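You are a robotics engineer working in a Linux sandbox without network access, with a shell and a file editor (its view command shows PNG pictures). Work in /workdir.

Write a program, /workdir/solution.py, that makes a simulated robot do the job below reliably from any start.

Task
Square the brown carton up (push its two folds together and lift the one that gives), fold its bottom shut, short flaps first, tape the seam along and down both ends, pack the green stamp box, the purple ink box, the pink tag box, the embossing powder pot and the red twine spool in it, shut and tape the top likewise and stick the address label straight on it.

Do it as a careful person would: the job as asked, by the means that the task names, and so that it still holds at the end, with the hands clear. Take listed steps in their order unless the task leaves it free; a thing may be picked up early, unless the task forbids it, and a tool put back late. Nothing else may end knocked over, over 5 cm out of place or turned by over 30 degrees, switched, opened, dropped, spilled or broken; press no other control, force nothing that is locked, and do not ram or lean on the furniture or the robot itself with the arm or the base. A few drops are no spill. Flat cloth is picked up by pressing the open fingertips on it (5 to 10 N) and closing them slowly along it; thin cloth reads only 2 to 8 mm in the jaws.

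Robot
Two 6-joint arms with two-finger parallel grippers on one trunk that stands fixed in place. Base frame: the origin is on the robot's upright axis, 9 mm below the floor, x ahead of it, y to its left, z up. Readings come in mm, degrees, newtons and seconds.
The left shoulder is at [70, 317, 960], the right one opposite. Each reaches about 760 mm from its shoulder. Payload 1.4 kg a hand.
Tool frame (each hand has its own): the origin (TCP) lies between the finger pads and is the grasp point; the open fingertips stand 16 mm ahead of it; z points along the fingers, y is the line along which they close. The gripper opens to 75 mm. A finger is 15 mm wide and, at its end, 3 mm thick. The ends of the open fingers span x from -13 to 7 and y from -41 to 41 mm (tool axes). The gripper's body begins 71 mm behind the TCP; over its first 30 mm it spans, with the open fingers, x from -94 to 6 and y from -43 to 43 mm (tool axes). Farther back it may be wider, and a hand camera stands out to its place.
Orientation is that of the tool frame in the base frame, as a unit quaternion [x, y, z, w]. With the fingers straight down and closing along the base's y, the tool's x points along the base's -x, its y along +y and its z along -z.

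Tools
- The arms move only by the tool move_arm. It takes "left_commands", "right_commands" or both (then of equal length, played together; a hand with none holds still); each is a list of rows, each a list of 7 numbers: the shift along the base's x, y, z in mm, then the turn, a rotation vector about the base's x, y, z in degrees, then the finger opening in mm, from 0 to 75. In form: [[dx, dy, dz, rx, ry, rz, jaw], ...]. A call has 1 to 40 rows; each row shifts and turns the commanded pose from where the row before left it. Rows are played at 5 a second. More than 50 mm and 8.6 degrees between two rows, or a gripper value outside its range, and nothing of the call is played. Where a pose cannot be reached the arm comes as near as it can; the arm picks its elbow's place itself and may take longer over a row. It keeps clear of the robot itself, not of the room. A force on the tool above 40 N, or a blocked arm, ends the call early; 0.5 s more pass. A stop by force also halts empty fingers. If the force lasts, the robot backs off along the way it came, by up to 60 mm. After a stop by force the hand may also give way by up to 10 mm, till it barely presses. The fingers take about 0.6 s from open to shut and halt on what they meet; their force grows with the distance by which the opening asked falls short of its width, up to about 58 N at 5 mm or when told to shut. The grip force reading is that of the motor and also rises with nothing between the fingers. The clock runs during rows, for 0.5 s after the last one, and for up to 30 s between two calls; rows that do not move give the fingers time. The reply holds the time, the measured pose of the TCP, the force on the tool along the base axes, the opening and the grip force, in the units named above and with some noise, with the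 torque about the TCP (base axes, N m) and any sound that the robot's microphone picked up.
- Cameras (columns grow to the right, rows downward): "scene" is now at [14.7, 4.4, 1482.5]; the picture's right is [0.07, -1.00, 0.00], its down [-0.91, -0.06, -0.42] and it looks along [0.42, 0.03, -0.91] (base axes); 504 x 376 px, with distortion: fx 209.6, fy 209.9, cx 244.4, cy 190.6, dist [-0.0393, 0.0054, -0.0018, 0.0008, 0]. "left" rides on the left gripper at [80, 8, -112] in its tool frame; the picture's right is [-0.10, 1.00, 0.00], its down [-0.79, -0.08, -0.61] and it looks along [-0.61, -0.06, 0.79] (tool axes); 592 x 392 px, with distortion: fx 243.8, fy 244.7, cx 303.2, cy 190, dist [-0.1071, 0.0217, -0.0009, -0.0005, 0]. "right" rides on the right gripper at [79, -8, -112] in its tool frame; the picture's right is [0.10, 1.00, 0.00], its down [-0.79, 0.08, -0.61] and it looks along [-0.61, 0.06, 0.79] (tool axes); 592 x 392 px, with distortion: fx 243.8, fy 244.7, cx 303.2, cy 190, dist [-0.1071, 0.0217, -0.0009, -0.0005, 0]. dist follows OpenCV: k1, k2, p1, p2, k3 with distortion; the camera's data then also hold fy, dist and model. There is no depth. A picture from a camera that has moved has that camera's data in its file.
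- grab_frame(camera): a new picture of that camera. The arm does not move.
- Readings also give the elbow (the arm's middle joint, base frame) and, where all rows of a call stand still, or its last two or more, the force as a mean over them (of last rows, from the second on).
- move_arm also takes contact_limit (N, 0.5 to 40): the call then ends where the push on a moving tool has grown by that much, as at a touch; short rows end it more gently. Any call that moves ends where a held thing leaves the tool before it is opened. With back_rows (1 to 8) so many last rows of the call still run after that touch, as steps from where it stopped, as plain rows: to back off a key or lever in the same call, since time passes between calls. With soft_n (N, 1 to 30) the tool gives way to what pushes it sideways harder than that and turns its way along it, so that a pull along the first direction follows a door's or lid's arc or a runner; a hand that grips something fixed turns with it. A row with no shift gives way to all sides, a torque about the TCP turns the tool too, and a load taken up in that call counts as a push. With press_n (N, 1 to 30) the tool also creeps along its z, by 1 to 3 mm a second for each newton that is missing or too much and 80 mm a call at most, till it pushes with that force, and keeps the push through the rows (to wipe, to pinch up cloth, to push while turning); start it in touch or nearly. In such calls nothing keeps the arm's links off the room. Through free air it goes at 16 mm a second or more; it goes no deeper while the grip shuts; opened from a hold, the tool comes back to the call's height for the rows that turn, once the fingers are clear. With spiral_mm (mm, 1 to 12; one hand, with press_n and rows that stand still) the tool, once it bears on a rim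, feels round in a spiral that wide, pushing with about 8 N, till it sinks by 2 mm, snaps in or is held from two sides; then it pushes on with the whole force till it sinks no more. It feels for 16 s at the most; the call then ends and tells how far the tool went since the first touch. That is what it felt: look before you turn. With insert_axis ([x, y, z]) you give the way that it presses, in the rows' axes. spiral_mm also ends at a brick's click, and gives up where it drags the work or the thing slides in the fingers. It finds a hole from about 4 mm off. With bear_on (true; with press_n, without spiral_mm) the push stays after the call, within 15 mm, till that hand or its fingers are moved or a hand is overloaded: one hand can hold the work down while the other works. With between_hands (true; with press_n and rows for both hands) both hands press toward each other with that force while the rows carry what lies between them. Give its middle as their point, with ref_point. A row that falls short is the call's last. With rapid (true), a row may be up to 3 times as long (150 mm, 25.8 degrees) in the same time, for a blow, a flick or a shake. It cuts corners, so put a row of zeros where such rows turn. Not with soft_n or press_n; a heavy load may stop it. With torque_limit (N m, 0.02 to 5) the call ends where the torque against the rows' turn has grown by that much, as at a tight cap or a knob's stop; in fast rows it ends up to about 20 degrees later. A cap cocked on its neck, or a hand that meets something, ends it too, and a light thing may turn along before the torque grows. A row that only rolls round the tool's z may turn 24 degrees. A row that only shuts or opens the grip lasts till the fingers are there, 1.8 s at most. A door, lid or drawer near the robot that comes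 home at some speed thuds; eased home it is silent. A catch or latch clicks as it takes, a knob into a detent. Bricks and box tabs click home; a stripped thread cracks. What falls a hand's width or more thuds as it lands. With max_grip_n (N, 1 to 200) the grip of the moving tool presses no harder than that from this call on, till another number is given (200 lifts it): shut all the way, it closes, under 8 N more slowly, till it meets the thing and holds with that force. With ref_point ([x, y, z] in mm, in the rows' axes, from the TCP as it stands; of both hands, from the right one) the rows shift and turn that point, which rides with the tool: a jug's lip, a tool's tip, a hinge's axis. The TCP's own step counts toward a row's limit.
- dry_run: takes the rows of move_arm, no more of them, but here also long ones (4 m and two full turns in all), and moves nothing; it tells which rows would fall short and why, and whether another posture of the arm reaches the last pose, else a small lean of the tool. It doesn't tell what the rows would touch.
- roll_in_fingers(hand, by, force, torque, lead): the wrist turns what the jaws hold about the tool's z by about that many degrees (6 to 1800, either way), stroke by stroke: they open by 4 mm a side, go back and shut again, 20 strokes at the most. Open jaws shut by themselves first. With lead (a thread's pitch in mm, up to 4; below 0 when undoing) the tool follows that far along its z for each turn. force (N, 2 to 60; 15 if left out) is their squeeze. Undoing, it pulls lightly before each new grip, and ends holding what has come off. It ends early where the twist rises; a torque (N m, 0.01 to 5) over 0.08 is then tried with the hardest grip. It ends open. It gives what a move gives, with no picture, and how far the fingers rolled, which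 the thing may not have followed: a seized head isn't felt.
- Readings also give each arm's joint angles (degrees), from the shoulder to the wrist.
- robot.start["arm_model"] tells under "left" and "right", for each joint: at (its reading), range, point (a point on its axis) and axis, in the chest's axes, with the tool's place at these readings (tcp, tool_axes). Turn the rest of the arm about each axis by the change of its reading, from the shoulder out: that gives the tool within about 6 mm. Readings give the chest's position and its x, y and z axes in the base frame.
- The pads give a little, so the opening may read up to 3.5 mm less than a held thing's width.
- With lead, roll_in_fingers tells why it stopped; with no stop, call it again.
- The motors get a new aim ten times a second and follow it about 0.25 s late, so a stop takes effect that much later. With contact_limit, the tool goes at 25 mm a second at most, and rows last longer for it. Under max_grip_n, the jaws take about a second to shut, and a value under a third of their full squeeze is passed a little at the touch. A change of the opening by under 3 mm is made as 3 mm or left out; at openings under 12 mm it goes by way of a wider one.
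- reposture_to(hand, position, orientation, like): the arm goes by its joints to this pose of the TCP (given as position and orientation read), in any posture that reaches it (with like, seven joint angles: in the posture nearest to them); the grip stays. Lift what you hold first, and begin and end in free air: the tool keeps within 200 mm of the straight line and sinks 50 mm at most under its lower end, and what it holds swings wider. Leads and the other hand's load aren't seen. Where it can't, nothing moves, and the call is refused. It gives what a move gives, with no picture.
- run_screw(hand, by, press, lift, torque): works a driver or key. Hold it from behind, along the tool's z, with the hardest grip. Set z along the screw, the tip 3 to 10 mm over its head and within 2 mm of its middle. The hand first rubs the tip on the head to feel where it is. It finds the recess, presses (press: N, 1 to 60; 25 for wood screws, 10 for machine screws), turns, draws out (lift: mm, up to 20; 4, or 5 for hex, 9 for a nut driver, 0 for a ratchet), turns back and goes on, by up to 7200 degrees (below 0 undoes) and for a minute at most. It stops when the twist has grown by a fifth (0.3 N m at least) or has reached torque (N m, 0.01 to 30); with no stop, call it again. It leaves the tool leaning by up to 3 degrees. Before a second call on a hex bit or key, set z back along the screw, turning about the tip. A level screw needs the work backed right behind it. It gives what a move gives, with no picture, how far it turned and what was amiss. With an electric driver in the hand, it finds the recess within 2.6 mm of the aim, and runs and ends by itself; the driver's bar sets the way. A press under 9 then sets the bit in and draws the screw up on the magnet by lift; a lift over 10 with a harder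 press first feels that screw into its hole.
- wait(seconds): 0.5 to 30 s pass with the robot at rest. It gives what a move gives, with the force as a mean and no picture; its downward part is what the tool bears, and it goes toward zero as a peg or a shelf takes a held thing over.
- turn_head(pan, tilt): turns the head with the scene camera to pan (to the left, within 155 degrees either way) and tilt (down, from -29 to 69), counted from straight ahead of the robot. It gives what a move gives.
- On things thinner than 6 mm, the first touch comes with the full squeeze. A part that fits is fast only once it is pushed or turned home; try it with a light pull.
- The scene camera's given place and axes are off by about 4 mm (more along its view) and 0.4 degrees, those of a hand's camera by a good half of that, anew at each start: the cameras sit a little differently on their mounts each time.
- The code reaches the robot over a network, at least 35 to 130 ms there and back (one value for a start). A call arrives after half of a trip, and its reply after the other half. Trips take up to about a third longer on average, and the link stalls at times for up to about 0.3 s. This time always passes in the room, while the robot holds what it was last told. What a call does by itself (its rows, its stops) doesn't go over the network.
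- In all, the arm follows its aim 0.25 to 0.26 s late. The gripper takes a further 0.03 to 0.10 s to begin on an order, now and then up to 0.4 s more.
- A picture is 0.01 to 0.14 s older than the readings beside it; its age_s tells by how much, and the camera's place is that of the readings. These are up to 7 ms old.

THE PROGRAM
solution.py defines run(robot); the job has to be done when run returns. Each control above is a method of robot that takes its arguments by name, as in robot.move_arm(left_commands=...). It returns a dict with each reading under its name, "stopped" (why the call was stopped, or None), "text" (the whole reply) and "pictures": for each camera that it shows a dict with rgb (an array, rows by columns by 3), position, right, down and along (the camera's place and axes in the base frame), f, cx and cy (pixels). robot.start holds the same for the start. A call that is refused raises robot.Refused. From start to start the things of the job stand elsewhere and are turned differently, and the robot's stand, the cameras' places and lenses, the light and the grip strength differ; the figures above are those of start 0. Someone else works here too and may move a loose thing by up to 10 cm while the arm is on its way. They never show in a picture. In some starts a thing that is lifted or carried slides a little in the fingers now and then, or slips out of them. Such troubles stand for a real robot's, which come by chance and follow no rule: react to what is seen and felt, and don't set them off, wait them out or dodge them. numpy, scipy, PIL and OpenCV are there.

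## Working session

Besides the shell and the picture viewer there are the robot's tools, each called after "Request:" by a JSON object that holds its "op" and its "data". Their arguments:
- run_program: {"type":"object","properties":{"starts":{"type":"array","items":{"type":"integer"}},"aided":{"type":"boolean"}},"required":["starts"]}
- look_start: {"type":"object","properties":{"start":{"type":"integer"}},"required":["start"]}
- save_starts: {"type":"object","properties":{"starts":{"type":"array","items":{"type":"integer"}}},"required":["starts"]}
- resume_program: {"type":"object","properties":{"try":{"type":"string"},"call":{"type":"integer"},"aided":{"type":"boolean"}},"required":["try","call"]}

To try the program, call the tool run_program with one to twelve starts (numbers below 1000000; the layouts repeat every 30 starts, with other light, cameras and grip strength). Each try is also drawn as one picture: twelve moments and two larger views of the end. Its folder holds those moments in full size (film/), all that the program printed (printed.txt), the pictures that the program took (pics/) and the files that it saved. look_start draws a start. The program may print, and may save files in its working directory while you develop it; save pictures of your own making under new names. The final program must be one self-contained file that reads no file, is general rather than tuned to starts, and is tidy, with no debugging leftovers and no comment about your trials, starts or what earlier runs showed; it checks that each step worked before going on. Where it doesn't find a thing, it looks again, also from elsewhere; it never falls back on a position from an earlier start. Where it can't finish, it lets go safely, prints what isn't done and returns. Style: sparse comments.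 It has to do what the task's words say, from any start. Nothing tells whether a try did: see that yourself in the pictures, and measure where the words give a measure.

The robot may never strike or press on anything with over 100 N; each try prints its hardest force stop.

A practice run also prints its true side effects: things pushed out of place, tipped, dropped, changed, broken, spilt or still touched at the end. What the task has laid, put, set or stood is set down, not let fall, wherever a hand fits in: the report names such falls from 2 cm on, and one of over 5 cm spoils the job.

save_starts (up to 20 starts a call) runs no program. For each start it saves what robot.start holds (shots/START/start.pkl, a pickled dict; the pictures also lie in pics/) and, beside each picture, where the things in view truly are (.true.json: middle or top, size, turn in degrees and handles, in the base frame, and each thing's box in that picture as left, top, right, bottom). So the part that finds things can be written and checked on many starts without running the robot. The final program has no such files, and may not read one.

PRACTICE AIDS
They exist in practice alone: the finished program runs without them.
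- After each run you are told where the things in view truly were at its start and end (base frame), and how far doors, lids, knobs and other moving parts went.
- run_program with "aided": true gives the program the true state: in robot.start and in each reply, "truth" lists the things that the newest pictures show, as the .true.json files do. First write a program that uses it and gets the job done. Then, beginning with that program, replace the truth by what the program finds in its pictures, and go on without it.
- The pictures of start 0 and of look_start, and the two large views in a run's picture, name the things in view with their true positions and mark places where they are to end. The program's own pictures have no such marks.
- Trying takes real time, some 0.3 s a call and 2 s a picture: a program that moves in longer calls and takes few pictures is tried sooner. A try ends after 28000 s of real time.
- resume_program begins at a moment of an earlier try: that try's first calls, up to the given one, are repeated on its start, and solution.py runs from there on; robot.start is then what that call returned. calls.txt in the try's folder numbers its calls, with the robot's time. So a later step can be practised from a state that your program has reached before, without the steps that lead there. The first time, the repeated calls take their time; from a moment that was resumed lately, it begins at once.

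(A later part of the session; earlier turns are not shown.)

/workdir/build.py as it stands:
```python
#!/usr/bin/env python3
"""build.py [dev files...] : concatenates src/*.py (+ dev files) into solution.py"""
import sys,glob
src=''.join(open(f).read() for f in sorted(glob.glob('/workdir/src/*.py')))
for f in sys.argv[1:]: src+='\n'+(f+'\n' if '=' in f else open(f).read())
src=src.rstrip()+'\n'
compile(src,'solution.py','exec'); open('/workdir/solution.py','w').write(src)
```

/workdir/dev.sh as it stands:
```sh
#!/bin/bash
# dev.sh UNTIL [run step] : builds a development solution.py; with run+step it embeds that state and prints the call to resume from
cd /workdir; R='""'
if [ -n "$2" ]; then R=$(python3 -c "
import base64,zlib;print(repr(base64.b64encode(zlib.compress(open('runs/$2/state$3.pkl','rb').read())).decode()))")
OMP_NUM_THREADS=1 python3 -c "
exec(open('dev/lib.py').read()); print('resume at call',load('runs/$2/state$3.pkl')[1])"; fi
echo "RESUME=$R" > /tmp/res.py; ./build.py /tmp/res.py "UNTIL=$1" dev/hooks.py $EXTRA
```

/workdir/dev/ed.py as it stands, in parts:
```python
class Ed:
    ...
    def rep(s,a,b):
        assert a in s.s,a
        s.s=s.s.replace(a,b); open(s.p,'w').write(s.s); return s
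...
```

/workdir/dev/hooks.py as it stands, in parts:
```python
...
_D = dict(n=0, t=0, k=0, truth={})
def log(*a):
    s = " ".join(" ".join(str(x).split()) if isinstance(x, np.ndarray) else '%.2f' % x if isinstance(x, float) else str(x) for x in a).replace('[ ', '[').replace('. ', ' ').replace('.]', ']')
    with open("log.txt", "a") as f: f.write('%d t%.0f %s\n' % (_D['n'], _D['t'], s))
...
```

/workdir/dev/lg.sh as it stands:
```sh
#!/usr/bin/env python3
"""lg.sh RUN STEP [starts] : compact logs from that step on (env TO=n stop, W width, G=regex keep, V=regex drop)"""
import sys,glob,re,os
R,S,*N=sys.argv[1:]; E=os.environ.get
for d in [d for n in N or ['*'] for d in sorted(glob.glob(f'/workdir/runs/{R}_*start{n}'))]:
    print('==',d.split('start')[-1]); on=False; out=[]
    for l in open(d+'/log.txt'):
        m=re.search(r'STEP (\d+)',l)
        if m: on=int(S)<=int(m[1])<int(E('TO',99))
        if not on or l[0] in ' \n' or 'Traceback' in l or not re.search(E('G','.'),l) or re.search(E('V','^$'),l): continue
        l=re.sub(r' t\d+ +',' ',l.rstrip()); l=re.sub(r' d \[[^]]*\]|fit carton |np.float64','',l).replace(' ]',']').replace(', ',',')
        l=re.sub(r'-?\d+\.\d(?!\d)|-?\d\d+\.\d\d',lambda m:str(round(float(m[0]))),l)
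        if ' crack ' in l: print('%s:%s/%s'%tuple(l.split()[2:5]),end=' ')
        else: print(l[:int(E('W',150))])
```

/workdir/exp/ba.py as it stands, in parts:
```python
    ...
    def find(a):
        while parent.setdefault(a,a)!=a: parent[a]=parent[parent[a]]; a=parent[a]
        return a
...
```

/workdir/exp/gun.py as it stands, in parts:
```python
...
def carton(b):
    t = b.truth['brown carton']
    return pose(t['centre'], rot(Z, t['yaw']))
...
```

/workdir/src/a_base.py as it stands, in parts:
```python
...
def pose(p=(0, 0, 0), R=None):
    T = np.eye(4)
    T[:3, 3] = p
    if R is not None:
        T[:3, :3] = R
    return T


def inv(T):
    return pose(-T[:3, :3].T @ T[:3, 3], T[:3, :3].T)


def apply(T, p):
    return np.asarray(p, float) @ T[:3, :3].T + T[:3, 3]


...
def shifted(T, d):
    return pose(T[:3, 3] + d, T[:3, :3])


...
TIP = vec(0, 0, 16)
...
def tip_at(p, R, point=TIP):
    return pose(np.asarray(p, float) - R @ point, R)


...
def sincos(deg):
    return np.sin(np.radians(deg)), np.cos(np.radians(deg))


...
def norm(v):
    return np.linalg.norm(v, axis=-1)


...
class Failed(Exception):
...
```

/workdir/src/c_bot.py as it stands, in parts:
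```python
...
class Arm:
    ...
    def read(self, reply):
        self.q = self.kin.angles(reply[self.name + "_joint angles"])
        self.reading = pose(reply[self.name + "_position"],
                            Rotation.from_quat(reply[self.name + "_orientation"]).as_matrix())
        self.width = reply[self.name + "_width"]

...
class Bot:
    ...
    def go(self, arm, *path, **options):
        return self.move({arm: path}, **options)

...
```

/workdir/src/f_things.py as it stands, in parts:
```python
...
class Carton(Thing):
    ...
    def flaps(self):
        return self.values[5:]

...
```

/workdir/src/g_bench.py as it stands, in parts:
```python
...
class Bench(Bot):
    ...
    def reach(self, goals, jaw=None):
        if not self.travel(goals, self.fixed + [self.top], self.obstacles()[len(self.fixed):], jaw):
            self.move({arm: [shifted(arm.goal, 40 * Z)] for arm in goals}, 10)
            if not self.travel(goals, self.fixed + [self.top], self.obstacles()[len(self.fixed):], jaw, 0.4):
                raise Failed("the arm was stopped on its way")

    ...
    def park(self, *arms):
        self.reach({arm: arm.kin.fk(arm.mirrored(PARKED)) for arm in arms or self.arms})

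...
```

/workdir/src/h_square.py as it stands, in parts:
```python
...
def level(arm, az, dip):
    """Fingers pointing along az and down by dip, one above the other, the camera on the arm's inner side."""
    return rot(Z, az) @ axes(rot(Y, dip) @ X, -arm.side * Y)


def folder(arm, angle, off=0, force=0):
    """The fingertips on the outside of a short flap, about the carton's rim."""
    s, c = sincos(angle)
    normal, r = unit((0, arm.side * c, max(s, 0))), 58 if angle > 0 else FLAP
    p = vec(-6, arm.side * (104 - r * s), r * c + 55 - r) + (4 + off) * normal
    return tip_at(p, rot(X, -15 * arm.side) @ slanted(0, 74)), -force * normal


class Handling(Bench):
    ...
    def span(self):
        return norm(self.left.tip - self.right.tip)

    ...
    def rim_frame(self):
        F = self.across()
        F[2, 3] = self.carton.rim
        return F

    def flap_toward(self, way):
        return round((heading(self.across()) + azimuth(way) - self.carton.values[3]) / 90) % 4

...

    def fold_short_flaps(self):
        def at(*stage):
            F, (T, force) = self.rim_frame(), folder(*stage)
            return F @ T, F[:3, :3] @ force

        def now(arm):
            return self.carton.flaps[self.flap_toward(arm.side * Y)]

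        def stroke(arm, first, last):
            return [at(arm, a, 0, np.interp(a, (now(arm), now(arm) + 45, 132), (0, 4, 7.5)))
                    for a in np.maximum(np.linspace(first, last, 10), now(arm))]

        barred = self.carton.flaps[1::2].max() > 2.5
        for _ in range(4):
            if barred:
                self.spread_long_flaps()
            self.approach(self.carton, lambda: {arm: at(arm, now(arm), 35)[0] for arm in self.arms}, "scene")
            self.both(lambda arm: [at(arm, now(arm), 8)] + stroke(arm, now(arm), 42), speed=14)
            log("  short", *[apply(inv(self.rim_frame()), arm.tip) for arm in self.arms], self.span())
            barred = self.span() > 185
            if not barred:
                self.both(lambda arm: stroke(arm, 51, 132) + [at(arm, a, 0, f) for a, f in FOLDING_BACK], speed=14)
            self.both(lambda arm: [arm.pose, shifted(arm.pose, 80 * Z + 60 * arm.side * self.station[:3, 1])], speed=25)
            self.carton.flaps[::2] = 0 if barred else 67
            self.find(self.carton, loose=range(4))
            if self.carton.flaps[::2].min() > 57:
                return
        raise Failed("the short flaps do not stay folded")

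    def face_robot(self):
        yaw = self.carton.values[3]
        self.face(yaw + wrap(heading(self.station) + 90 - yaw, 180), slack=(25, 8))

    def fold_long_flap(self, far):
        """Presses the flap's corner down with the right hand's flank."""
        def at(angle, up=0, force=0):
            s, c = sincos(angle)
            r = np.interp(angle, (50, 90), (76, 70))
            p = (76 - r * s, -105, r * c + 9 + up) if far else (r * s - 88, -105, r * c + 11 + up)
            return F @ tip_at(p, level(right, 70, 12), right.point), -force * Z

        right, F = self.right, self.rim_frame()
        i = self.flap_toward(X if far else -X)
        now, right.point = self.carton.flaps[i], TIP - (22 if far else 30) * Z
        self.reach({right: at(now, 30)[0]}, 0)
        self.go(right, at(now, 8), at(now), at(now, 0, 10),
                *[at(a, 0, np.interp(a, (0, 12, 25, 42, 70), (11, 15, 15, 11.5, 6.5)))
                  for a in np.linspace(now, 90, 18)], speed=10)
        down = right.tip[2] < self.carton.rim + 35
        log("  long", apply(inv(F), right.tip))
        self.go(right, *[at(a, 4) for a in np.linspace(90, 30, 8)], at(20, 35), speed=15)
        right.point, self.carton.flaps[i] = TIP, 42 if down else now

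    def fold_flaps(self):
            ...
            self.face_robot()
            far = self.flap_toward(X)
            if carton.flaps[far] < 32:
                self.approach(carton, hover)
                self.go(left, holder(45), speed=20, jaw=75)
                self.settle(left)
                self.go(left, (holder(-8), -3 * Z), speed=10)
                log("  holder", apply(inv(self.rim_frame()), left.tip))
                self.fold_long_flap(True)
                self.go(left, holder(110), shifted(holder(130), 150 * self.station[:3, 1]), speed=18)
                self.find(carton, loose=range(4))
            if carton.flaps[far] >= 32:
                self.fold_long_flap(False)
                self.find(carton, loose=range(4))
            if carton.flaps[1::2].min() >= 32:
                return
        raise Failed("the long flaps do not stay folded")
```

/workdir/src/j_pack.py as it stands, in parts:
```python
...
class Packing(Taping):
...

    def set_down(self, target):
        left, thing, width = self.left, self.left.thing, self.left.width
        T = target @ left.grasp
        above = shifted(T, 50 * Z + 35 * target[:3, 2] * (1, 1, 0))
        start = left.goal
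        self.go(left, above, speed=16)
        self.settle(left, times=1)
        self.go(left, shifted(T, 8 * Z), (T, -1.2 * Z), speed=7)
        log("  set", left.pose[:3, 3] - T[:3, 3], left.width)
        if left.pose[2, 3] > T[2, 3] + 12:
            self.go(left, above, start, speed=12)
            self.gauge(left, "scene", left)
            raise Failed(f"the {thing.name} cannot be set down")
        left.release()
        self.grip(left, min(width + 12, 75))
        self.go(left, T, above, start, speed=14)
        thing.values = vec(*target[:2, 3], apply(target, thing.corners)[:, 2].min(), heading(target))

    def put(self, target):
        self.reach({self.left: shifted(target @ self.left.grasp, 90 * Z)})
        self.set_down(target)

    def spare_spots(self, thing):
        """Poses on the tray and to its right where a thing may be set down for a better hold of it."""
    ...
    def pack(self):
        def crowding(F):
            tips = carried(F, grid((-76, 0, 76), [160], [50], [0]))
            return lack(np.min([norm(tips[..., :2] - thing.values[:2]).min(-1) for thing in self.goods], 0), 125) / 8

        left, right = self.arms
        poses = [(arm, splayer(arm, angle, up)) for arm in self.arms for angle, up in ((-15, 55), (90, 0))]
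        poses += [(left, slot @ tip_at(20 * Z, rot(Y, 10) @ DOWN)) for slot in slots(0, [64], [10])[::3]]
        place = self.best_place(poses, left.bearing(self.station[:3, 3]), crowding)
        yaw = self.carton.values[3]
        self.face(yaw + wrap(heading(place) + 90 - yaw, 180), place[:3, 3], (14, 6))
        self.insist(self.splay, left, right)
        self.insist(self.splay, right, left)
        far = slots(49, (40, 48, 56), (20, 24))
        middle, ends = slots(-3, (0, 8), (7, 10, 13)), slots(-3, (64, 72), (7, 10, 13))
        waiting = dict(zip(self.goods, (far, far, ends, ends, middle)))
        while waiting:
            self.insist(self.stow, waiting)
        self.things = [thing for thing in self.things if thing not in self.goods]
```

Request:
{"op": "resume_program", "data": {"try": "100_start229", "call": 479, "aided": true}}

```text
start 229: the program ran to its end; ended at 950 s after 41 calls; force stops 0; side effects: carton left top is still touched; carton right top is still touched; carton back top is still touched; picture: runs/101_start229/film.png
truly, at the start (base frame, mm): brown carton middle [368.0, 172.0, 746.0], turned -106.0 degrees; green stamp box middle [423.0, 560.0, 765.0], turned -3.0 degrees; brown carton inside top [325.0, 184.0, 823.0], turned -106.0 degrees; purple ink box middle [418.0, 472.0, 763.0], turned -3.0 degrees; pink tag box middle [414.0, 382.0, 761.0], turned -3.0 degrees; embossing powder pot middle [502.0, 514.0, 769.0], turned -3.0 degrees; red twine spool middle [498.0, 419.0, 770.0], turned -3.0 degrees; address label middle [396.0, -319.0, 819.0], turned -107.0 degrees; brown carton back bottom flap middle [242.0, 52.0, 755.0], turned to 0.0 degrees (shut 90.0, open 0.0); brown carton right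 bottom flap middle [238.0, 22.0, 749.0], turned to -0.0 degrees (shut 90.0, open 0.0); brown carton back wall middle [328.0, 28.0, 755.0], turned to 178.0 degrees (shut 90.0, open 0.0); brown carton back top flap middle [413.0, 4.0, 755.0], turned to 0.0 degrees (shut 90.0, open 0.0); brown carton front bottom flap middle [283.0, 196.0, 746.0], turned to 0.0 degrees (shut 90.0, open 0.0); brown carton left bottom flap middle [295.0, 224.0, 752.0], turned to 0.0 degrees (shut 90.0, open 0.0); brown carton left wall middle [376.0, 201.0, 752.0], turned to 2.0 degrees (shut 90.0, open 0.0); red tape gun middle [431.0, -143.0, 773.0], turned 2.0 degrees
truly, at the end (base frame, mm): brown carton middle [346.0, 93.0, 797.0], turned 84.0 degrees; green stamp box middle [410.0, 78.0, 765.0], turned 82.0 degrees; purple ink box middle [472.0, 118.0, 765.0], turned -96.0 degrees; pink tag box middle [464.0, 38.0, 763.0], turned 82.0 degrees; address label middle [396.0, -319.0, 819.0], turned -107.0 degrees; brown carton left top flap middle [414.0, 16.0, 838.0], turned to 99.1 degrees (shut 90.0, open 0.0); brown carton front top flap middle [345.0, 93.0, 885.0], turned to -0.4 degrees (shut 90.0, open 0.0); brown carton right top flap middle [429.0, 154.0, 839.0], turned to 96.5 degrees (shut 90.0, open 0.0); brown carton back top flap middle [497.0, 77.0, 886.0], turned to 1.6 degrees (shut 90.0, open 0.0); brown carton left wall middle [411.0, -21.0, 797.0], turned to 89.6 degrees (shut 90.0, open 0.0); brown carton back wall middle [499.0, 77.0, 797.0], turned to 90.4 degrees (shut 90.0, open 0.0); brown carton back bottom flap middle [461.0, 81.0, 746.0], turned to 89.7 degrees (shut 90.0, open 0.0); brown carton right wall middle [434.0, 191.0, 797.0], turned to 89.6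 degrees (shut 90.0, open 0.0); red tape gun middle [451.0, -172.0, 773.0], turned -32.0 degrees; carton leaflet middle [751.0, 89.0, 877.0], turned -88.0 degrees; label feeder middle [421.0, -327.0, 782.0], turned -107.0 degrees
truly, parts that move: brown carton back bottom flap turns from 90 (shut) to 0 (open) degrees: 0 at the start, -1.5 to 90.5 on the way, 89.7 at the end; brown carton right bottom flap turns from 90 (shut) to 0 (open) degrees: -0 at the start, -0 to 96.8 on the way, 89.7 at the end; brown carton back wall turns from 90 (shut) to 0 (open) degrees: 178 at the start, 45 to 178 on the way, 90.4 at the end; brown carton back top flap turns from 90 (shut) to 0 (open) degrees: 0 at the start, -1.1 to 2 on the way, 1.6 at the end; brown carton front bottom flap turns from 90 (shut) to 0 (open) degrees: 0 at the start, -0.6 to 90.3 on the way, 90 at the end; brown carton left bottom flap turns from 90 (shut) to 0 (open) degrees: 0 at the start, 0 to 96.7 on the way, 89.7 at the end; brown carton left wall turns from 90 (shut) to 0 (open) degrees: 2 at the start, 2 to 135 on the way, 89.6 at the end; brown carton left top flap turns from 90 (shut) to 0 (open) degrees: 0 at the start, -94.6 to 99.2 on the way, 99.1 at the end
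FAILED 7 520 Failed('probe')
```

```bash
cd /workdir && grep -E "probe|holder" runs/101_start229/log.txt; cd runs/101_start229; ls g*.jpg; python3 -c "
import cv2,glob,numpy as np
f=sorted(glob.glob('g*.jpg')); cv2.imwrite('/workdir/v/m.png',np.vstack([cv2.imread(x) for x in f[:3]]))"
```

```text
502 t941   holder [-28.8 1.8 -11.2]
508 t946   probe -1.44 [78.2 -112.3 27.1] [-28.9 2.4 -11 ] BB=89 BT=1 LT=96 RT=97
512 t947   probe 14.70 [56.8 -118 10.6] [-31.6 4.7 -11.2] BB=89 BT=1 LT=98 RT=96
516 t948   probe 30.83 [39.4 -120.9 10.3] [-33.2 5.9 -11.9] BB=89 BT=1 LT=98 RT=96
520 t950   probe 46.97 [27.2 -121.3 9.2] [-33.8 6.3 -12 ] BB=89 BT=1 LT=99 RT=96
    raise Failed('probe')
<run_path>.Failed: probe
g508.jpg
g512.jpg
g516.jpg
g520.jpg
```

View /workdir/v/m.png

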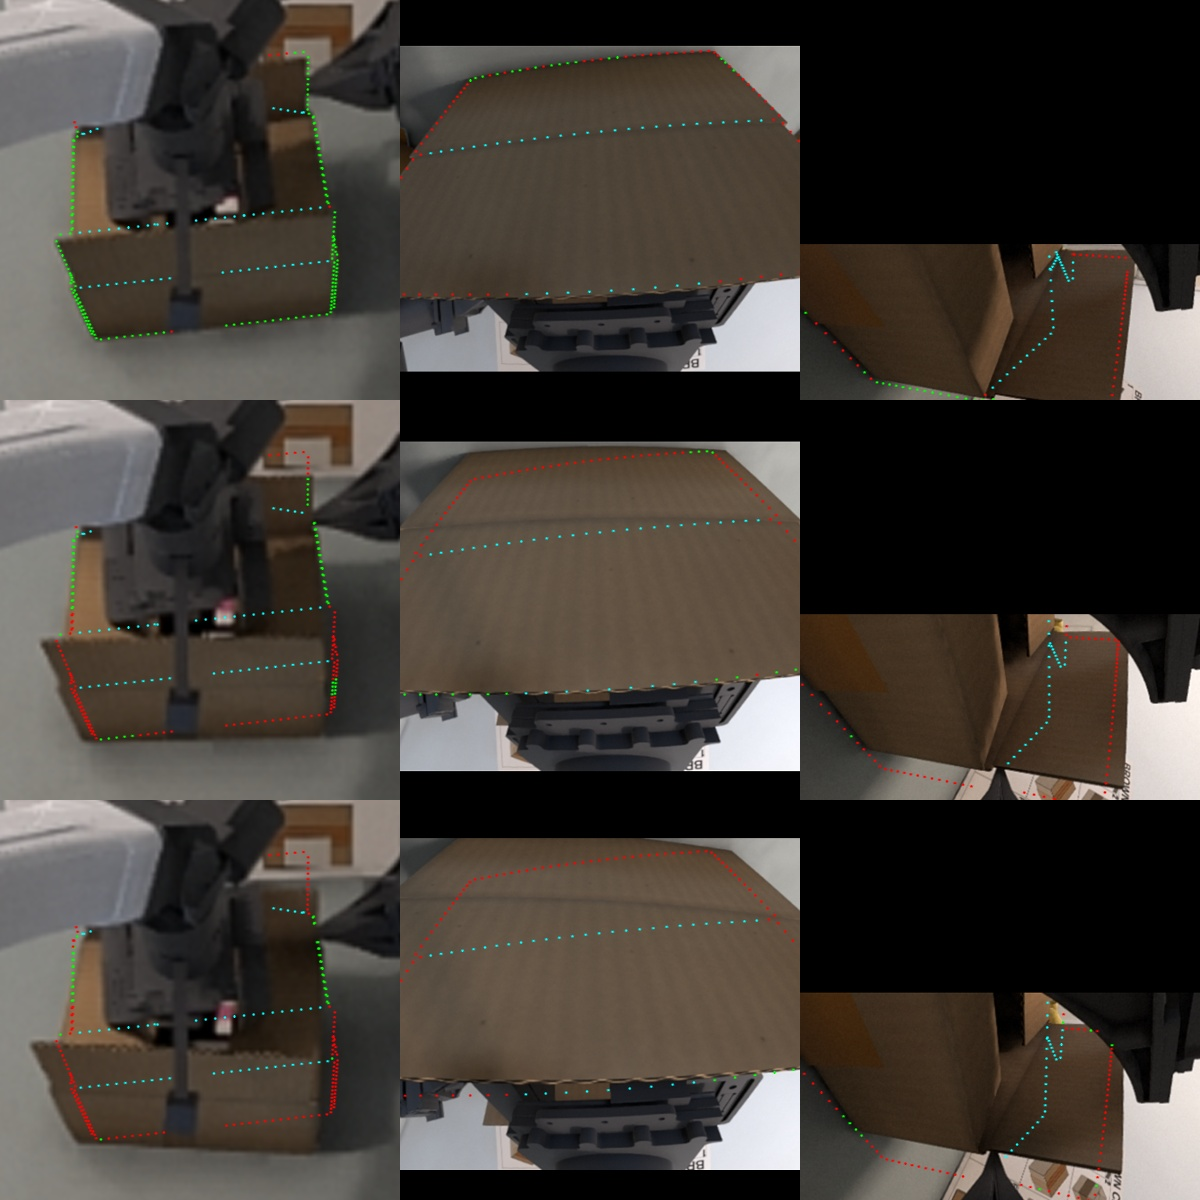

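```bash
cd /workdir && cat > /tmp/p1.py <<'E'
def _flf(self, far):
    def at(angle, up=0, force=0):
        s, c = sincos(angle)
        r = np.interp(angle, (50, 90), (76, 70))
        p = (76 - r * s+dx, -105, r * c + 9 + up)
        return F @ tip_at(p, level(right, 70, 12), right.point), -force * Z
    right, F = self.right, self.rim_frame()
    i = self.flap_toward(X if far else -X)
    now, right.point = self.carton.flaps[i], TIP - (22 if far else 30) * Z
    dx=0
    self.reach({right: at(now, 30)[0]}, 0)
    out=[]
    for dx in (-6,-9,-12,-15,-18,-3,0,3,6):
        self.go(right, at(now, 20), at(now, 8), at(now), at(now, 0, 7), at(now,0,7), speed=10)
        p=apply(inv(F), right.tip); out.append((dx,int(p[0]),int(p[2])))
        self.go(right, right.pose, shifted(right.pose,(100-p[2])*Z), speed=10)
    log("  probe", now, sorted(out)); print(round(now,1), sorted(out))
    raise Failed('probe')
Handling.fold_long_flap=_flf
E
EXTRA=/tmp/p1.py ./dev.sh 7 100_start229 7
```

```text
resume at call 479
```

Request:
{"op": "resume_program", "data": {"try": "100_start229", "call": 479, "aided": true}}

```text
start 229: the program ran to its end; ended at 982 s after 42 calls; force stops 0; side effects: carton left top is still touched; carton right top is still touched; picture: runs/102_start229/film.png
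truly, at the start (base frame, mm): brown carton middle [368.0, 172.0, 746.0], turned -106.0 degrees; green stamp box middle [423.0, 560.0, 765.0], turned -3.0 degrees; brown carton inside top [325.0, 184.0, 823.0], turned -106.0 degrees; purple ink box middle [418.0, 472.0, 763.0], turned -3.0 degrees; pink tag box middle [414.0, 382.0, 761.0], turned -3.0 degrees; embossing powder pot middle [502.0, 514.0, 769.0], turned -3.0 degrees; red twine spool middle [498.0, 419.0, 770.0], turned -3.0 degrees; address label middle [396.0, -319.0, 819.0], turned -107.0 degrees; brown carton back bottom flap middle [242.0, 52.0, 755.0], turned to 0.0 degrees (shut 90.0, open 0.0); brown carton right bottom flap middle [238.0, 22.0, 749.0], turned to -0.0 degrees (shut 90.0, open 0.0); brown carton back wall middle [328.0, 28.0, 755.0], turned to 178.0 degrees (shut 90.0, open 0.0); brown carton back top flap middle [413.0, 4.0, 755.0], turned to 0.0 degrees (shut 90.0, open 0.0); brown carton front bottom flap middle [283.0, 196.0, 746.0], turned to 0.0 degrees (shut 90.0, open 0.0); brown carton left bottom flap middle [295.0, 224.0, 752.0], turned to 0.0 degrees (shut 90.0, open 0.0); brown carton left wall middle [376.0, 201.0, 752.0], turned to 2.0 degrees (shut 90.0, open 0.0); red tape gun middle [431.0, -143.0, 773.0], turned 2.0 degrees
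truly, at the end (base frame, mm): brown carton middle [371.0, 70.0, 797.0], turned 97.0 degrees; green stamp box middle [438.0, 69.0, 765.0], turned 96.0 degrees; purple ink box middle [488.0, 122.0, 765.0], turned -83.0 degrees; pink tag box middle [498.0, 43.0, 763.0], turned 95.0 degrees; address label middle [396.0, -319.0, 819.0], turned -107.0 degrees; brown carton front top flap middle [370.0, 70.0, 885.0], turned to -0.1 degrees (shut 90.0, open 0.0); brown carton right top flap middle [439.0, 148.0, 839.0], turned to 97.4 degrees (shut 90.0, open 0.0); brown carton left top flap middle [455.0, 11.0, 839.0], turned to 97.5 degrees (shut 90.0, open 0.0); brown carton back top flap middle [522.0, 89.0, 886.0], turned to 1.4 degrees (shut 90.0, open 0.0); brown carton right wall middle [434.0, 186.0, 797.0], turned to 89.6 degrees (shut 90.0, open 0.0); brown carton back wall middle [523.0, 89.0, 797.0], turned to 90.4 degrees (shut 90.0, open 0.0); brown carton left wall middle [460.0, -26.0, 797.0], turned to 89.6 degrees (shut 90.0, open 0.0); brown carton right bottom flap middle [439.0, 148.0, 750.0], turned to 89.7 degrees (shut 90.0, open 0.0); brown carton back bottom flap middle [486.0, 85.0, 746.0], turned to 89.8 degrees (shut 90.0, open 0.0); brown carton left bottom flap middle [455.0, 12.0, 750.0], turned to 89.7 degrees (shut 90.0, open 0.0); carton leaflet middle [751.0, 89.0, 877.0], turned -88.0 degrees
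truly, parts that move: brown carton back bottom flap turns from 90 (shut) to 0 (open) degrees: 0 at the start, 0 to 89.8 on the way, 89.8 at the end; brown carton right bottom flap turns from 90 (shut) to 0 (open) degrees: -0 at the start, -0 to 89.7 on the way, 89.7 at the end; brown carton back wall turns from 90 (shut) to 0 (open) degrees: 178 at the start, 90.4 to 178 on the way, 90.4 at the end; brown carton back top flap turns from 90 (shut) to 0 (open) degrees: 0 at the start, 0 to 1.8 on the way, 1.4 at the end; brown carton front bottom flap turns from 90 (shut) to 0 (open) degrees: 0 at the start, 0 to 90 on the way, 90 at the end; brown carton left bottom flap turns from 90 (shut) to 0 (open) degrees: 0 at the start, 0 to 89.7 on the way, 89.7 at the end; brown carton left wall turns from 90 (shut) to 0 (open) degrees: 2 at the start, 2 to 89.6 on the way, 89.6 at the end; brown carton front top flap turns from 90 (shut) to 0 (open) degrees: -0.5 at the start, -0.5 to -0.1 on the way, -0.1 at the end
-1.4 [(-18, 64, 78), (-15, 66, 78), (-12, 69, 78), (-9, 73, 78), (-6, 76, 78), (-3, 77, 78), (0, 81, 77), (3, 81, 44), (6, 81, 39)]
FAILED 7 521 Failed('probe')
```

```bash
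cd /workdir && V='miss' W=210 dev/lg.sh 100 6 213 | tail -32; grep -h -E "gauge" runs/0[6-9]*/log.txt runs/100*/log.txt 2>/dev/null | wc -l; grep -l "cannot be set down" runs/*/log.txt
```

```text
== 213
281 STEP 6 pack the goods
281 place 4.15 [-12 -24 0 0]
283 ok 0.80 [458 14 730 92 1 1 3 -1 0] BB=90
286 clamp [1 111 5] [8 -109 2]
288 ok 0.85 [446 -14 730 57 0 1 2 0 -1] BB=90
290 ok 0.86 [446 -14 730 56 0 0 2 0 -1] BB=90
296 ok 0.83 [438 -26 728 58 0 -50 2 -3 0] [446,-27,741] 58 BB=90 FB=90 LT=-3 RT=-47
298 ok 0.83 [438 -26 730 58 -0 -49 2 -4 0] [446,-27,741] 58 FB=90 LT=-3 RT=-47
304 ok 0.83 [435 -30 729 58 0 -48 2 -45 0] [443,-31,741] 58 FB=90 LT=-48 RT=-47
306 fit purple ink box ok 0.54 [632 347 733 25] [([638,346,752],-155)]
306 plan purple ink box 17 [0 -25 0] [-141 181 -1]
311 gripped 37 [2 2 2]
316 set [10 0 19] 37
319 gauge 0.19 [0 0 -1 0 28 0]
319 TROUBLE the purple ink box cannot be set down
323 set [4 0 19] 37
326 gauge 0.13 [4 0 2 0 -25 0]
326 TROUBLE the purple ink box cannot be set down
330 set [3 1 18] 37
333 gauge 0.14 [5 0 3 0 -21 0]
333 TROUBLE the purple ink box cannot be set down
337 set [2 1 18] 37
340 gauge 0.23 [8 0 9 0 -9 0]
340 TROUBLE the purple ink box cannot be set down
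<run_path>.Failed: the purple ink box cannot be set down
1249
runs/060_start31/log.txt
runs/060_start48/log.txt
runs/100_start213/log.txt
```

```bash
cd /workdir && cd runs/100_start213 && ls g3*.jpg && python3 -c "
import cv2,glob,numpy as np
f=sorted(glob.glob('g3*.jpg')); cv2.imwrite('/workdir/v/m.png',np.hstack([cv2.imread(x) for x in (f[0],f[-1])]))"
```

```text
g319.jpg
g326.jpg
g333.jpg
g340.jpg
```

View /workdir/v/m.png

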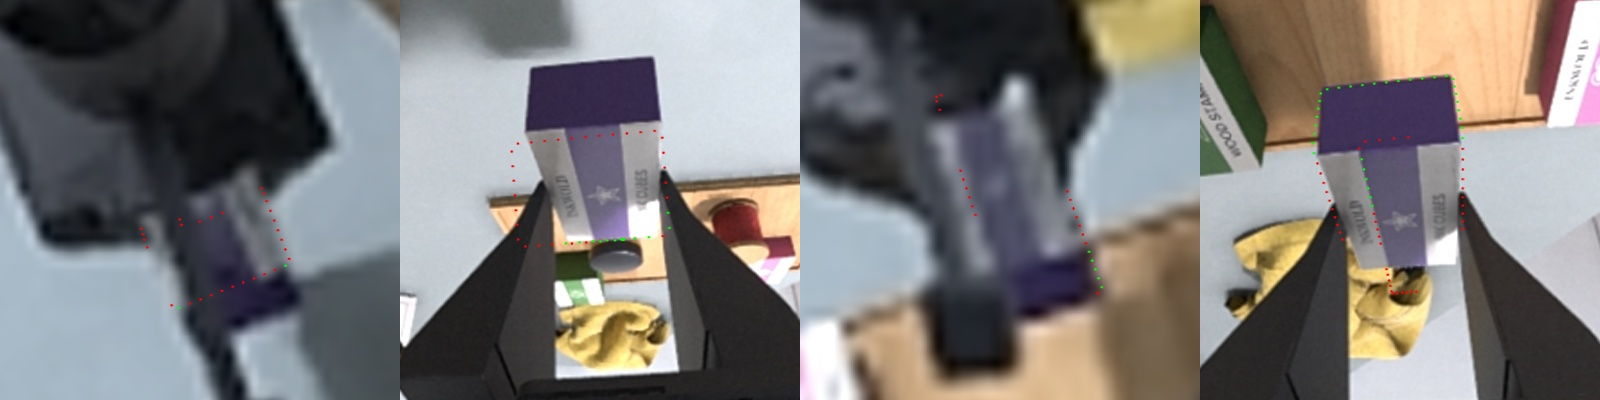

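```bash
cd /workdir && cat > /tmp/e.py <<'E'
exec(open('/workdir/dev/ed.py').read())
Ed('j_').rep('''    def set_down(self, target):
''','''    def set_down(self, target, slack=12):
''').rep("if left.pose[2, 3] > T[2, 3] + 12:","if left.pose[2, 3] > T[2, 3] + slack:").rep('''        self.set_down(target)

''','''        self.set_down(target, 30)

''').rep('''        self.things = [thing for thing in self.things if thing not in self.goods]
''','''        self.things = [thing for thing in self.things if thing not in self.goods]
        self.park()
        self.find(self.carton, loose=(0, 2))
''')
Ed('h_').span('''    def fold_short_flaps(self):''','''        def now(arm):''','''    def fold_short_flaps(self):
        """A hand whose flap is already folded holds the carton back by the wall under it."""
        def at(arm, angle, off=0, force=0):
            F = self.rim_frame()
            if now(arm) > 57:
                F, angle, force = F @ pose(-75 * Z), 0, 0
            T, force = folder(arm, angle, off, force)
            return F @ T, F[:3, :3] @ force

''').rep("barred = self.span() > 185","barred = self.span() > norm(np.subtract(*(apply(arm.goal, TIP) for arm in self.arms))) + 49"
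).rep("def fold_long_flap(self, far):","def fold_long_flap(self, far, lead=0):").rep("p = (76 - r * s, -105, r * c + 9 + up) if far","p = (76 - lead - r * s, -105, r * c + 9 + up) if far"
).rep('''        for _ in range(4):
            self.face_robot()
            far =''','''        for lead in 4, 9, 0, 6:
            self.face_robot()
            far =''').rep("self.fold_long_flap(True)","self.fold_long_flap(True, lead)")
E
cat dev/ed.py; python3 /tmp/e.py; sed -n '/def fold_short_flaps/,/def face_robot/p' src/h_square.py
```

```text
class Ed:
    def __init__(s,p):
        import glob; s.p=glob.glob('/workdir/src/'+p+'*')[0] if '/' not in p else '/workdir/'+p; s.s=open(s.p).read()
    def rep(s,a,b):
        assert a in s.s,a
        s.s=s.s.replace(a,b); open(s.p,'w').write(s.s); return s
    def span(s,a,b,new):
        i=s.s.index(a); j=s.s.index(b,i+1) if b else len(s.s)
        s.s=s.s[:i]+new+s.s[j:]; open(s.p,'w').write(s.s); return s
    def fold_short_flaps(self):
        """A hand whose flap is already folded holds the carton back by the wall under it."""
        def at(arm, angle, off=0, force=0):
            F = self.rim_frame()
            if now(arm) > 57:
                F, angle, force = F @ pose(-75 * Z), 0, 0
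            T, force = folder(arm, angle, off, force)
            return F @ T, F[:3, :3] @ force

        def now(arm):
            return self.carton.flaps[self.flap_toward(arm.side * Y)]

        def stroke(arm, first, last):
            return [at(arm, a, 0, np.interp(a, (now(arm), now(arm) + 45, 132), (0, 4, 7.5)))
                    for a in np.maximum(np.linspace(first, last, 10), now(arm))]

        barred = self.carton.flaps[1::2].max() > 2.5
        for _ in range(4):
            if barred:
                self.spread_long_flaps()
            self.approach(self.carton, lambda: {arm: at(arm, now(arm), 35)[0] for arm in self.arms}, "scene")
            self.both(lambda arm: [at(arm, now(arm), 8)] + stroke(arm, now(arm), 42), speed=14)
            log("  short", *[apply(inv(self.rim_frame()), arm.tip) for arm in self.arms], self.span())
            barred = self.span() > norm(np.subtract(*(apply(arm.goal, TIP) for arm in self.arms))) + 49
            if not barred:
                self.both(lambda arm: stroke(arm, 51, 132) + [at(arm, a, 0, f) for a, f in FOLDING_BACK], speed=14)
            self.both(lambda arm: [arm.pose, shifted(arm.pose, 80 * Z + 60 * arm.side * self.station[:3, 1])], speed=25)
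            self.carton.flaps[::2] = 0 if barred else 67
            self.find(self.carton, loose=range(4))
            if self.carton.flaps[::2].min() > 57:
                return
        raise Failed("the short flaps do not stay folded")

    def face_robot(self):
```

```bash
cd /workdir && cat > /tmp/e.py <<'E'
exec(open('/workdir/dev/ed.py').read())
Ed('h_').rep('''            if self.carton.flaps[::2].min() > 57:
                return
''','''            if self.carton.flaps[::2].min() > 57:
                return
            self.carton.flaps[::2] = np.where(self.carton.flaps[::2] > 57, 67, -20)
            self.park()
            self.find(self.carton, loose=range(4))
''')
E
python3 /tmp/e.py; ./dev.sh 7 100_start218 7
```

```text
resume at call 444
```

Request:
{"op": "resume_program", "data": {"try": "100_start218", "call": 444, "aided": true}}

```text
start 218: the program ran to its end; ended at 922 s after 48 calls; force stops 0; side effects: none; picture: runs/103_start218/film.png
truly, at the start (base frame, mm): brown carton middle [405.0, -13.0, 741.0], turned -36.0 degrees; green stamp box middle [569.0, 233.0, 760.0], turned -179.0 degrees; brown carton inside top [379.0, -49.0, 817.0], turned -36.0 degrees; purple ink box middle [568.0, 321.0, 758.0], turned -179.0 degrees; pink tag box middle [566.0, 411.0, 756.0], turned -179.0 degrees; embossing powder pot middle [486.0, 274.0, 764.0], turned -179.0 degrees; red twine spool middle [485.0, 369.0, 765.0], turned -179.0 degrees; address label middle [427.0, -459.0, 814.0], turned -93.0 degrees; brown carton left bottom flap middle [331.0, -63.0, 747.0], turned to 0.0 degrees (shut 90.0, open 0.0); brown carton front bottom flap middle [353.0, -84.0, 741.0], turned to 0.0 degrees (shut 90.0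, open 0.0); brown carton left wall middle [381.0, 5.0, 747.0], turned to 2.0 degrees (shut 90.0, open 0.0); brown carton back bottom flap middle [474.0, -173.0, 750.0], turned to 0.0 degrees (shut 90.0, open 0.0); red tape gun middle [403.0, -268.0, 768.0], turned -21.0 degrees; brown carton left top flap middle [431.0, 74.0, 747.0], turned to 0.0 degrees (shut 90.0, open 0.0); brown carton front top flap middle [458.0, 59.0, 741.0], turned to 0.0 degrees (shut 90.0, open 0.0); brown carton back wall middle [526.0, -101.0, 750.0], turned to 178.0 degrees (shut 90.0, open 0.0)
truly, at the end (base frame, mm): brown carton middle [375.0, 13.0, 791.0], turned 88.0 degrees; address label middle [427.0, -459.0, 814.0], turned -93.0 degrees; brown carton left top flap middle [449.0, -59.0, 840.0], turned to 86.6 degrees (shut 90.0, open 0.0); brown carton front top flap middle [402.0, 12.0, 869.0], turned to 44.7 degrees (shut 90.0, open 0.0); brown carton back top flap middle [502.0, 8.0, 869.0], turned to 44.4 degrees (shut 90.0, open 0.0); brown carton left wall middle [447.0, -97.0, 791.0], turned to 89.8 degrees (shut 90.0, open 0.0); brown carton right top flap middle [455.0, 78.0, 840.0], turned to 86.6 degrees (shut 90.0, open 0.0); brown carton right wall middle [457.0, 116.0, 791.0], turned to 89.8 degrees (shut 90.0, open 0.0); brown carton back wall middle [529.0, 6.0, 791.0], turned to 90.2 degrees (shut 90.0, open 0.0); red tape gun middle [404.0, -268.0, 768.0], turned -20.0 degrees; order goods board middle [556.0, 332.0, 744.0], turned -171.0 degrees; carton leaflet middle [800.0, -141.0, 872.0], turned -103.0 degrees; label feeder middle [453.0, -461.0, 776.0], turned -93.0 degrees
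truly, parts that move: brown carton left bottom flap turns from 90 (shut) to 0 (open) degrees: 0 at the start, 0 to 97.9 on the way, 89.7 at the end; brown carton front bottom flap turns from 90 (shut) to 0 (open) degrees: 0 at the start, -1.3 to 90.3 on the way, 90 at the end; brown carton left wall turns from 90 (shut) to 0 (open) degrees: 2 at the start, 2 to 135 on the way, 89.8 at the end; brown carton back bottom flap turns from 90 (shut) to 0 (open) degrees: 0 at the start, -1.5 to 90.5 on the way, 90 at the end; brown carton left top flap turns from 90 (shut) to 0 (open) degrees: 0 at the start, -93.1 to 93.4 on the way, 86.6 at the end; brown carton front top flap turns from 90 (shut) to 0 (open) degrees: 0 at the start, -1 to 90.2 on the way, 44.7 at the end; brown carton back wall turns from 90 (shut) to 0 (open) degrees: 178 at the start, 45 to 178 on the way, 90.2 at the end; brown carton back top flap turns from 90 (shut) to 0 (open) degrees: 0 at the start, -1.1 to 90.5 on the way, 44.4 at the end
reached 8 492 921.8
```

```bash
cd /workdir && V='miss' W=170 dev/lg.sh 103 7
```

```text
== 218
444 STEP 7 fold its top shut
446 ok 0.73 [432 -37 738 60 0 -48 0 -44 -1] [436,-38,747] 61 LT=-46 RT=-66
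447 short [-14 45 34] [-6 -56 44] 102
452 ok 0.65 [492 50 737 55 -0 24 0 -39 1] [493,49,747] 55 FB=90 LT=-39 RT=-66
456 ok 0.67 [492 50 735 55 0 -69 1 -37 0] [493,49,747] 55 LT=-39
458 ok 0.69 [490 50 738 55 0 -69 1 -36 0] [493,49,747] 55 LT=-39 RT=-66
459 short [-8 47 32] [-5 -57 48] 105
464 ok 0.76 [492 49 735 56 0 65 1 67 -1] [493,48,747] 55 LT=69 RT=68
466 ok 0.71 [489 49 737 55 -0 66 2 68 -1] LT=69 RT=68
469 clamp [1 108 -1] [-2 -111 2]
471 ok 0.85 [454 13 737 90 0 66 3 68 -1] LT=69 RT=68
475 ok 0.80 [456 13 735 90 0 66 2 69 -1] BB=90 LT=69 RT=68
479 holder [-34 8 -11]
481 long [-1 -107 5]
486 ok 0.79 [456 13 735 91 0 86 2 80 43] BB=90 BT=44 LT=86 RT=86
488 long [-15 -108 8]
492 ok 0.78 [450 11 737 88 0 87 45 81 44] BT=44 FT=44 LT=86 RT=86
```

```bash
cd /workdir && cat > /tmp/p1.py <<'E'
_fo=folder
def folder(arm, angle, off=0, force=0):
    if _D['n']<486 and arm.side>0 and angle>-25: return _fo(arm,-25,off,min(force,2.5))
    return _fo(arm,angle,off,force)
E
EXTRA=/tmp/p1.py ./dev.sh 7 100_start229 7
```

```text
resume at call 479
```

Request:
{"op": "resume_program", "data": {"try": "100_start229", "call": 479, "aided": true}}

```text
start 229: the program ran to its end; ended at 990 s after 48 calls; force stops 0; side effects: none; picture: runs/104_start229/film.png
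truly, at the start (base frame, mm): brown carton middle [368.0, 172.0, 746.0], turned -106.0 degrees; green stamp box middle [423.0, 560.0, 765.0], turned -3.0 degrees; brown carton inside top [325.0, 184.0, 823.0], turned -106.0 degrees; purple ink box middle [418.0, 472.0, 763.0], turned -3.0 degrees; pink tag box middle [414.0, 382.0, 761.0], turned -3.0 degrees; embossing powder pot middle [502.0, 514.0, 769.0], turned -3.0 degrees; red twine spool middle [498.0, 419.0, 770.0], turned -3.0 degrees; address label middle [396.0, -319.0, 819.0], turned -107.0 degrees; brown carton back bottom flap middle [242.0, 52.0, 755.0], turned to 0.0 degrees (shut 90.0, open 0.0); brown carton right bottom flap middle [238.0, 22.0, 749.0], turned to -0.0 degrees (shut 90.0, open 0.0); brown carton back wall middle [328.0, 28.0, 755.0], turned to 178.0 degrees (shut 90.0, open 0.0); brown carton back top flap middle [413.0, 4.0, 755.0], turned to 0.0 degrees (shut 90.0, open 0.0); brown carton front bottom flap middle [283.0, 196.0, 746.0], turned to 0.0 degrees (shut 90.0, open 0.0); brown carton left bottom flap middle [295.0, 224.0, 752.0], turned to 0.0 degrees (shut 90.0, open 0.0); brown carton left wall middle [376.0, 201.0, 752.0], turned to 2.0 degrees (shut 90.0, open 0.0); red tape gun middle [431.0, -143.0, 773.0], turned 2.0 degrees
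truly, at the end (base frame, mm): brown carton middle [369.0, 70.0, 797.0], turned 95.0 degrees; address label middle [396.0, -319.0, 819.0], turned -107.0 degrees; brown carton front top flap middle [396.0, 73.0, 875.0], turned to 44.7 degrees (shut 90.0, open 0.0); brown carton left top flap middle [452.0, 9.0, 846.0], turned to 86.7 degrees (shut 90.0, open 0.0); brown carton back top flap middle [496.0, 83.0, 875.0], turned to 44.7 degrees (shut 90.0, open 0.0); brown carton right top flap middle [440.0, 146.0, 846.0], turned to 86.7 degrees (shut 90.0, open 0.0); brown carton left wall middle [456.0, -29.0, 797.0], turned to 89.6 degrees (shut 90.0, open 0.0); brown carton right wall middle [436.0, 184.0, 797.0], turned to 89.6 degrees (shut 90.0, open 0.0); brown carton back wall middle [522.0, 85.0, 797.0], turned to 90.4 degrees (shut 90.0, open 0.0); red tape gun middle [451.0, -172.0, 773.0], turned -32.0 degrees; order goods board middle [454.0, 466.0, 749.0], turned -3.0 degrees; label feeder middle [421.0, -327.0, 782.0], turned -107.0 degrees; carton leaflet middle [751.0, 89.0, 877.0], turned -88.0 degrees
truly, parts that move: brown carton back bottom flap turns from 90 (shut) to 0 (open) degrees: 0 at the start, 0 to 89.8 on the way, 89.8 at the end; brown carton right bottom flap turns from 90 (shut) to 0 (open) degrees: -0 at the start, -0 to 89.7 on the way, 89.7 at the end; brown carton back wall turns from 90 (shut) to 0 (open) degrees: 178 at the start, 90.4 to 178 on the way, 90.4 at the end; brown carton back top flap turns from 90 (shut) to 0 (open) degrees: 0 at the start, 0 to 90.7 on the way, 44.7 at the end; brown carton front bottom flap turns from 90 (shut) to 0 (open) degrees: 0 at the start, 0 to 90 on the way, 90 at the end; brown carton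 left bottom flap turns from 90 (shut) to 0 (open) degrees: 0 at the start, 0 to 89.7 on the way, 89.7 at the end; brown carton left wall turns from 90 (shut) to 0 (open) degrees: 2 at the start, 2 to 89.6 on the way, 89.6 at the end; brown carton front top flap turns from 90 (shut) to 0 (open) degrees: -0.5 at the start, -0.5 to 90.3 on the way, 44.7 at the end
reached 8 527 989.4
```

```bash
cd /workdir && V='miss' W=170 dev/lg.sh 104 7
```

```text
== 229
479 STEP 7 fold its top shut
481 ok 0.66 [424 27 741 57 -0 -49 -2 -44 1] [428,26,752] 57 LT=-46 RT=-47
482 short [-7 135 48] [-1 -55 44] 190
487 ok 0.72 [407 7 739 58 0 -34 1 66 -1] [409,5,752] 58 LT=67 RT=-34
491 ok 0.76 [406 7 738 58 0 -34 0 67 -2] [409,5,752] 58 LT=67 RT=-34
493 ok 0.78 [404 7 741 57 1 -34 0 67 1] BB=89 LT=67 RT=-34
494 short [-12 63 36] [-2 -110 -21] 182
499 ok 0.69 [411 21 739 59 -0 66 2 66 -1] [413,19,752] 59 LT=67 RT=68
501 ok 0.75 [410 20 741 58 0 67 2 67 0] [413,19,752] 59 LT=67 RT=68
504 clamp [-1 110 -2] [3 -110 0]
506 ok 0.81 [444 80 741 96 0 67 2 68 -1] [448,79,752] 96 BB=89 LT=67 RT=68
510 ok 0.80 [447 80 738 96 -0 67 2 68 -1] BB=89 LT=67 RT=68
514 holder [-30 2 -10]
516 long [4 -105 4]
521 ok 0.79 [446 80 738 96 0 81 0 84 44] BB=89 BT=44 LT=86 RT=86
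523 long [-9 -106 6]
527 ok 0.73 [444 79 739 95 0 87 45 85 44] BT=44 FT=44 LT=86 RT=86
```

```bash
cd /workdir
./dev.sh 9 100_start213 6
```

```text
resume at call 281
```

Request:
{"op": "resume_program", "data": {"try": "100_start213", "call": 281, "aided": true}}

```text
start 213: the program ran to its end; ended at 1185 s after 342 calls; force stops 0; side effects: none; picture: runs/105_start213/film.png
truly, at the start (base frame, mm): brown carton middle [496.0, 45.0, 735.0], turned -99.0 degrees; green stamp box middle [675.0, 266.0, 754.0], turned -155.0 degrees; brown carton inside top [452.0, 52.0, 811.0], turned -99.0 degrees; purple ink box middle [638.0, 346.0, 752.0], turned -155.0 degrees; pink tag box middle [600.0, 427.0, 750.0], turned -155.0 degrees; embossing powder pot middle [583.0, 269.0, 758.0], turned -155.0 degrees; red twine spool middle [543.0, 356.0, 759.0], turned -155.0 degrees; address label middle [478.0, -461.0, 808.0], turned -98.0 degrees; brown carton back bottom flap middle [385.0, -90.0, 744.0], turned to 0.0 degrees (shut 90.0, open 0.0); brown carton front bottom flap middle [408.0, 58.0, 735.0], turned to 0.0 degrees (shut 90.0, open 0.0); brown carton left bottom flap middle [417.0, 88.0, 741.0], turned to 0.0 degrees (shut 90.0, open 0.0); brown carton back wall middle [473.0, -103.0, 744.0], turned to 178.0 degrees (shut 90.0, open 0.0); brown carton left wall middle [501.0, 74.0, 741.0], turned to 2.0 degrees (shut 90.0, open 0.0); brown carton back top flap middle [560.0, -117.0, 744.0], turned to 0.0 degrees (shut 90.0, open 0.0); brown carton front top flap middle [584.0, 31.0, 735.0], turned to 0.0 degrees (shut 90.0, open 0.0); brown carton left top flap middle [585.0, 61.0, 741.0], turned to 0.0 degrees (shut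 90.0, open 0.0)
truly, at the end (base frame, mm): brown carton middle [506.0, -49.0, 786.0], turned -148.0 degrees; address label middle [483.0, -10.0, 838.0], turned -58.0 degrees
truly, parts that move: brown carton back bottom flap turns from 90 (shut) to 0 (open) degrees: 0 at the start, -1.5 to 90.7 on the way, 90 at the end; brown carton front bottom flap turns from 90 (shut) to 0 (open) degrees: 0 at the start, -1.2 to 90.3 on the way, 89.9 at the end; brown carton left bottom flap turns from 90 (shut) to 0 (open) degrees: 0 at the start, 0 to 102.7 on the way, 89.7 at the end; brown carton back wall turns from 90 (shut) to 0 (open) degrees: 178 at the start, 45 to 178 on the way, 90.2 at the end; brown carton left wall turns from 90 (shut) to 0 (open) degrees: 2 at the start, 2 to 135 on the way, 89.8 at the end; brown carton back top flap turns from 90 (shut) to 0 (open) degrees: 0 at the start, -1.4 to 90.9 on the way, 89.5 at the end; brown carton front top flap turns from 90 (shut) to 0 (open) degrees: 0 at the start, -1.2 to 90.3 on the way, 90.1 at the end; brown carton left top flap turns from 90 (shut) to 0 (open) degrees: 0 at the start, -95.5 to 98.9 on the way, 89.8 at the end
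reached 10 623 1184.4
```

```bash
cd /workdir && V='miss' W=150 TO=7 dev/lg.sh 105 6 | grep -v " ok 0.[78]"
```

```text
== 213
281 STEP 6 pack the goods
281 place 4.15 [-12 -24 0 0]
286 clamp [2 111 4] [8 -109 2]
306 fit purple ink box ok 0.53 [632 347 734 25] [([638,346,752],-155)]
306 plan purple ink box 17 [0 -25 0] [-140 181 -1]
311 gripped 37 [2 2 2]
316 set [2 1 9] 37
320 fit purple ink box ok 0.59 [409 198 730 25] [([417,197,746],-155)]
320 plan purple ink box 0.06 [0 10 0] [49 40 15]
325 gripped 38 [1 2 1]
332 set [-3 1 -1] 38
337 fit pink tag box ok 0.68 [595 429 732 25] [([601,427,750],-155)]
337 plan pink tag box 12 [0 -20 0] [-115 164 -1]
342 gripped 41 [1 3 0]
347 set [-8 3 -0] 41
351 fit pink tag box ok 0.59 [413 173 729 24] [([420,171,744],-155)]
351 plan pink tag box 0.22 [0 5 0] [49 -40 16]
356 gripped 42 [0 0 2]
366 set [-1 1 0] 42
369 fit pink tag box ok 0.63 [456 -112 735 56] [([462,-114,751],-124)]
371 plan embossing powder pot 0.06 [0 10 0] [-3 -64 9]
376 gripped 40 [0 2 -1]
383 set [-4 2 -3] 40
386 fit embossing powder pot ok 0.59 [394 -103 737 57] [([400,-104,759],161)]
388 fit red twine spool ok 0.33 [537 357 736 25] [([543,356,759],-155)]
388 plan red twine spool 172 [0 5 0] [-3 64 8]
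393 gripped 37 [-1 2 5]
400 set [-3 1 2] 37
403 fit red twine spool NO 0.21 [469 3 737 -123] [([466,8,760],12)]
405 fit green stamp box ok 0.68 [669 268 733 25] [([675,266,754],-155)]
405 plan green stamp box 120 [0 -35 0] [-134 179 -1]
410 gripped 46 [5 3 2]
415 set [-2 2 0] 46
419 fit green stamp box ok 0.62 [418 170 730 24] [([426,169,748],-155)]
419 plan green stamp box 92 [0 5 0] [-3 -8 10]
424 gripped 46 [4 -1 6]
431 set [-4 1 0] 46
```

```bash
cd /workdir && ./final.py; cp solution.py old/final_106.py; ./dev.sh 9
```

```text
unused run
unused __missing__
2324 lines; longest 120
```

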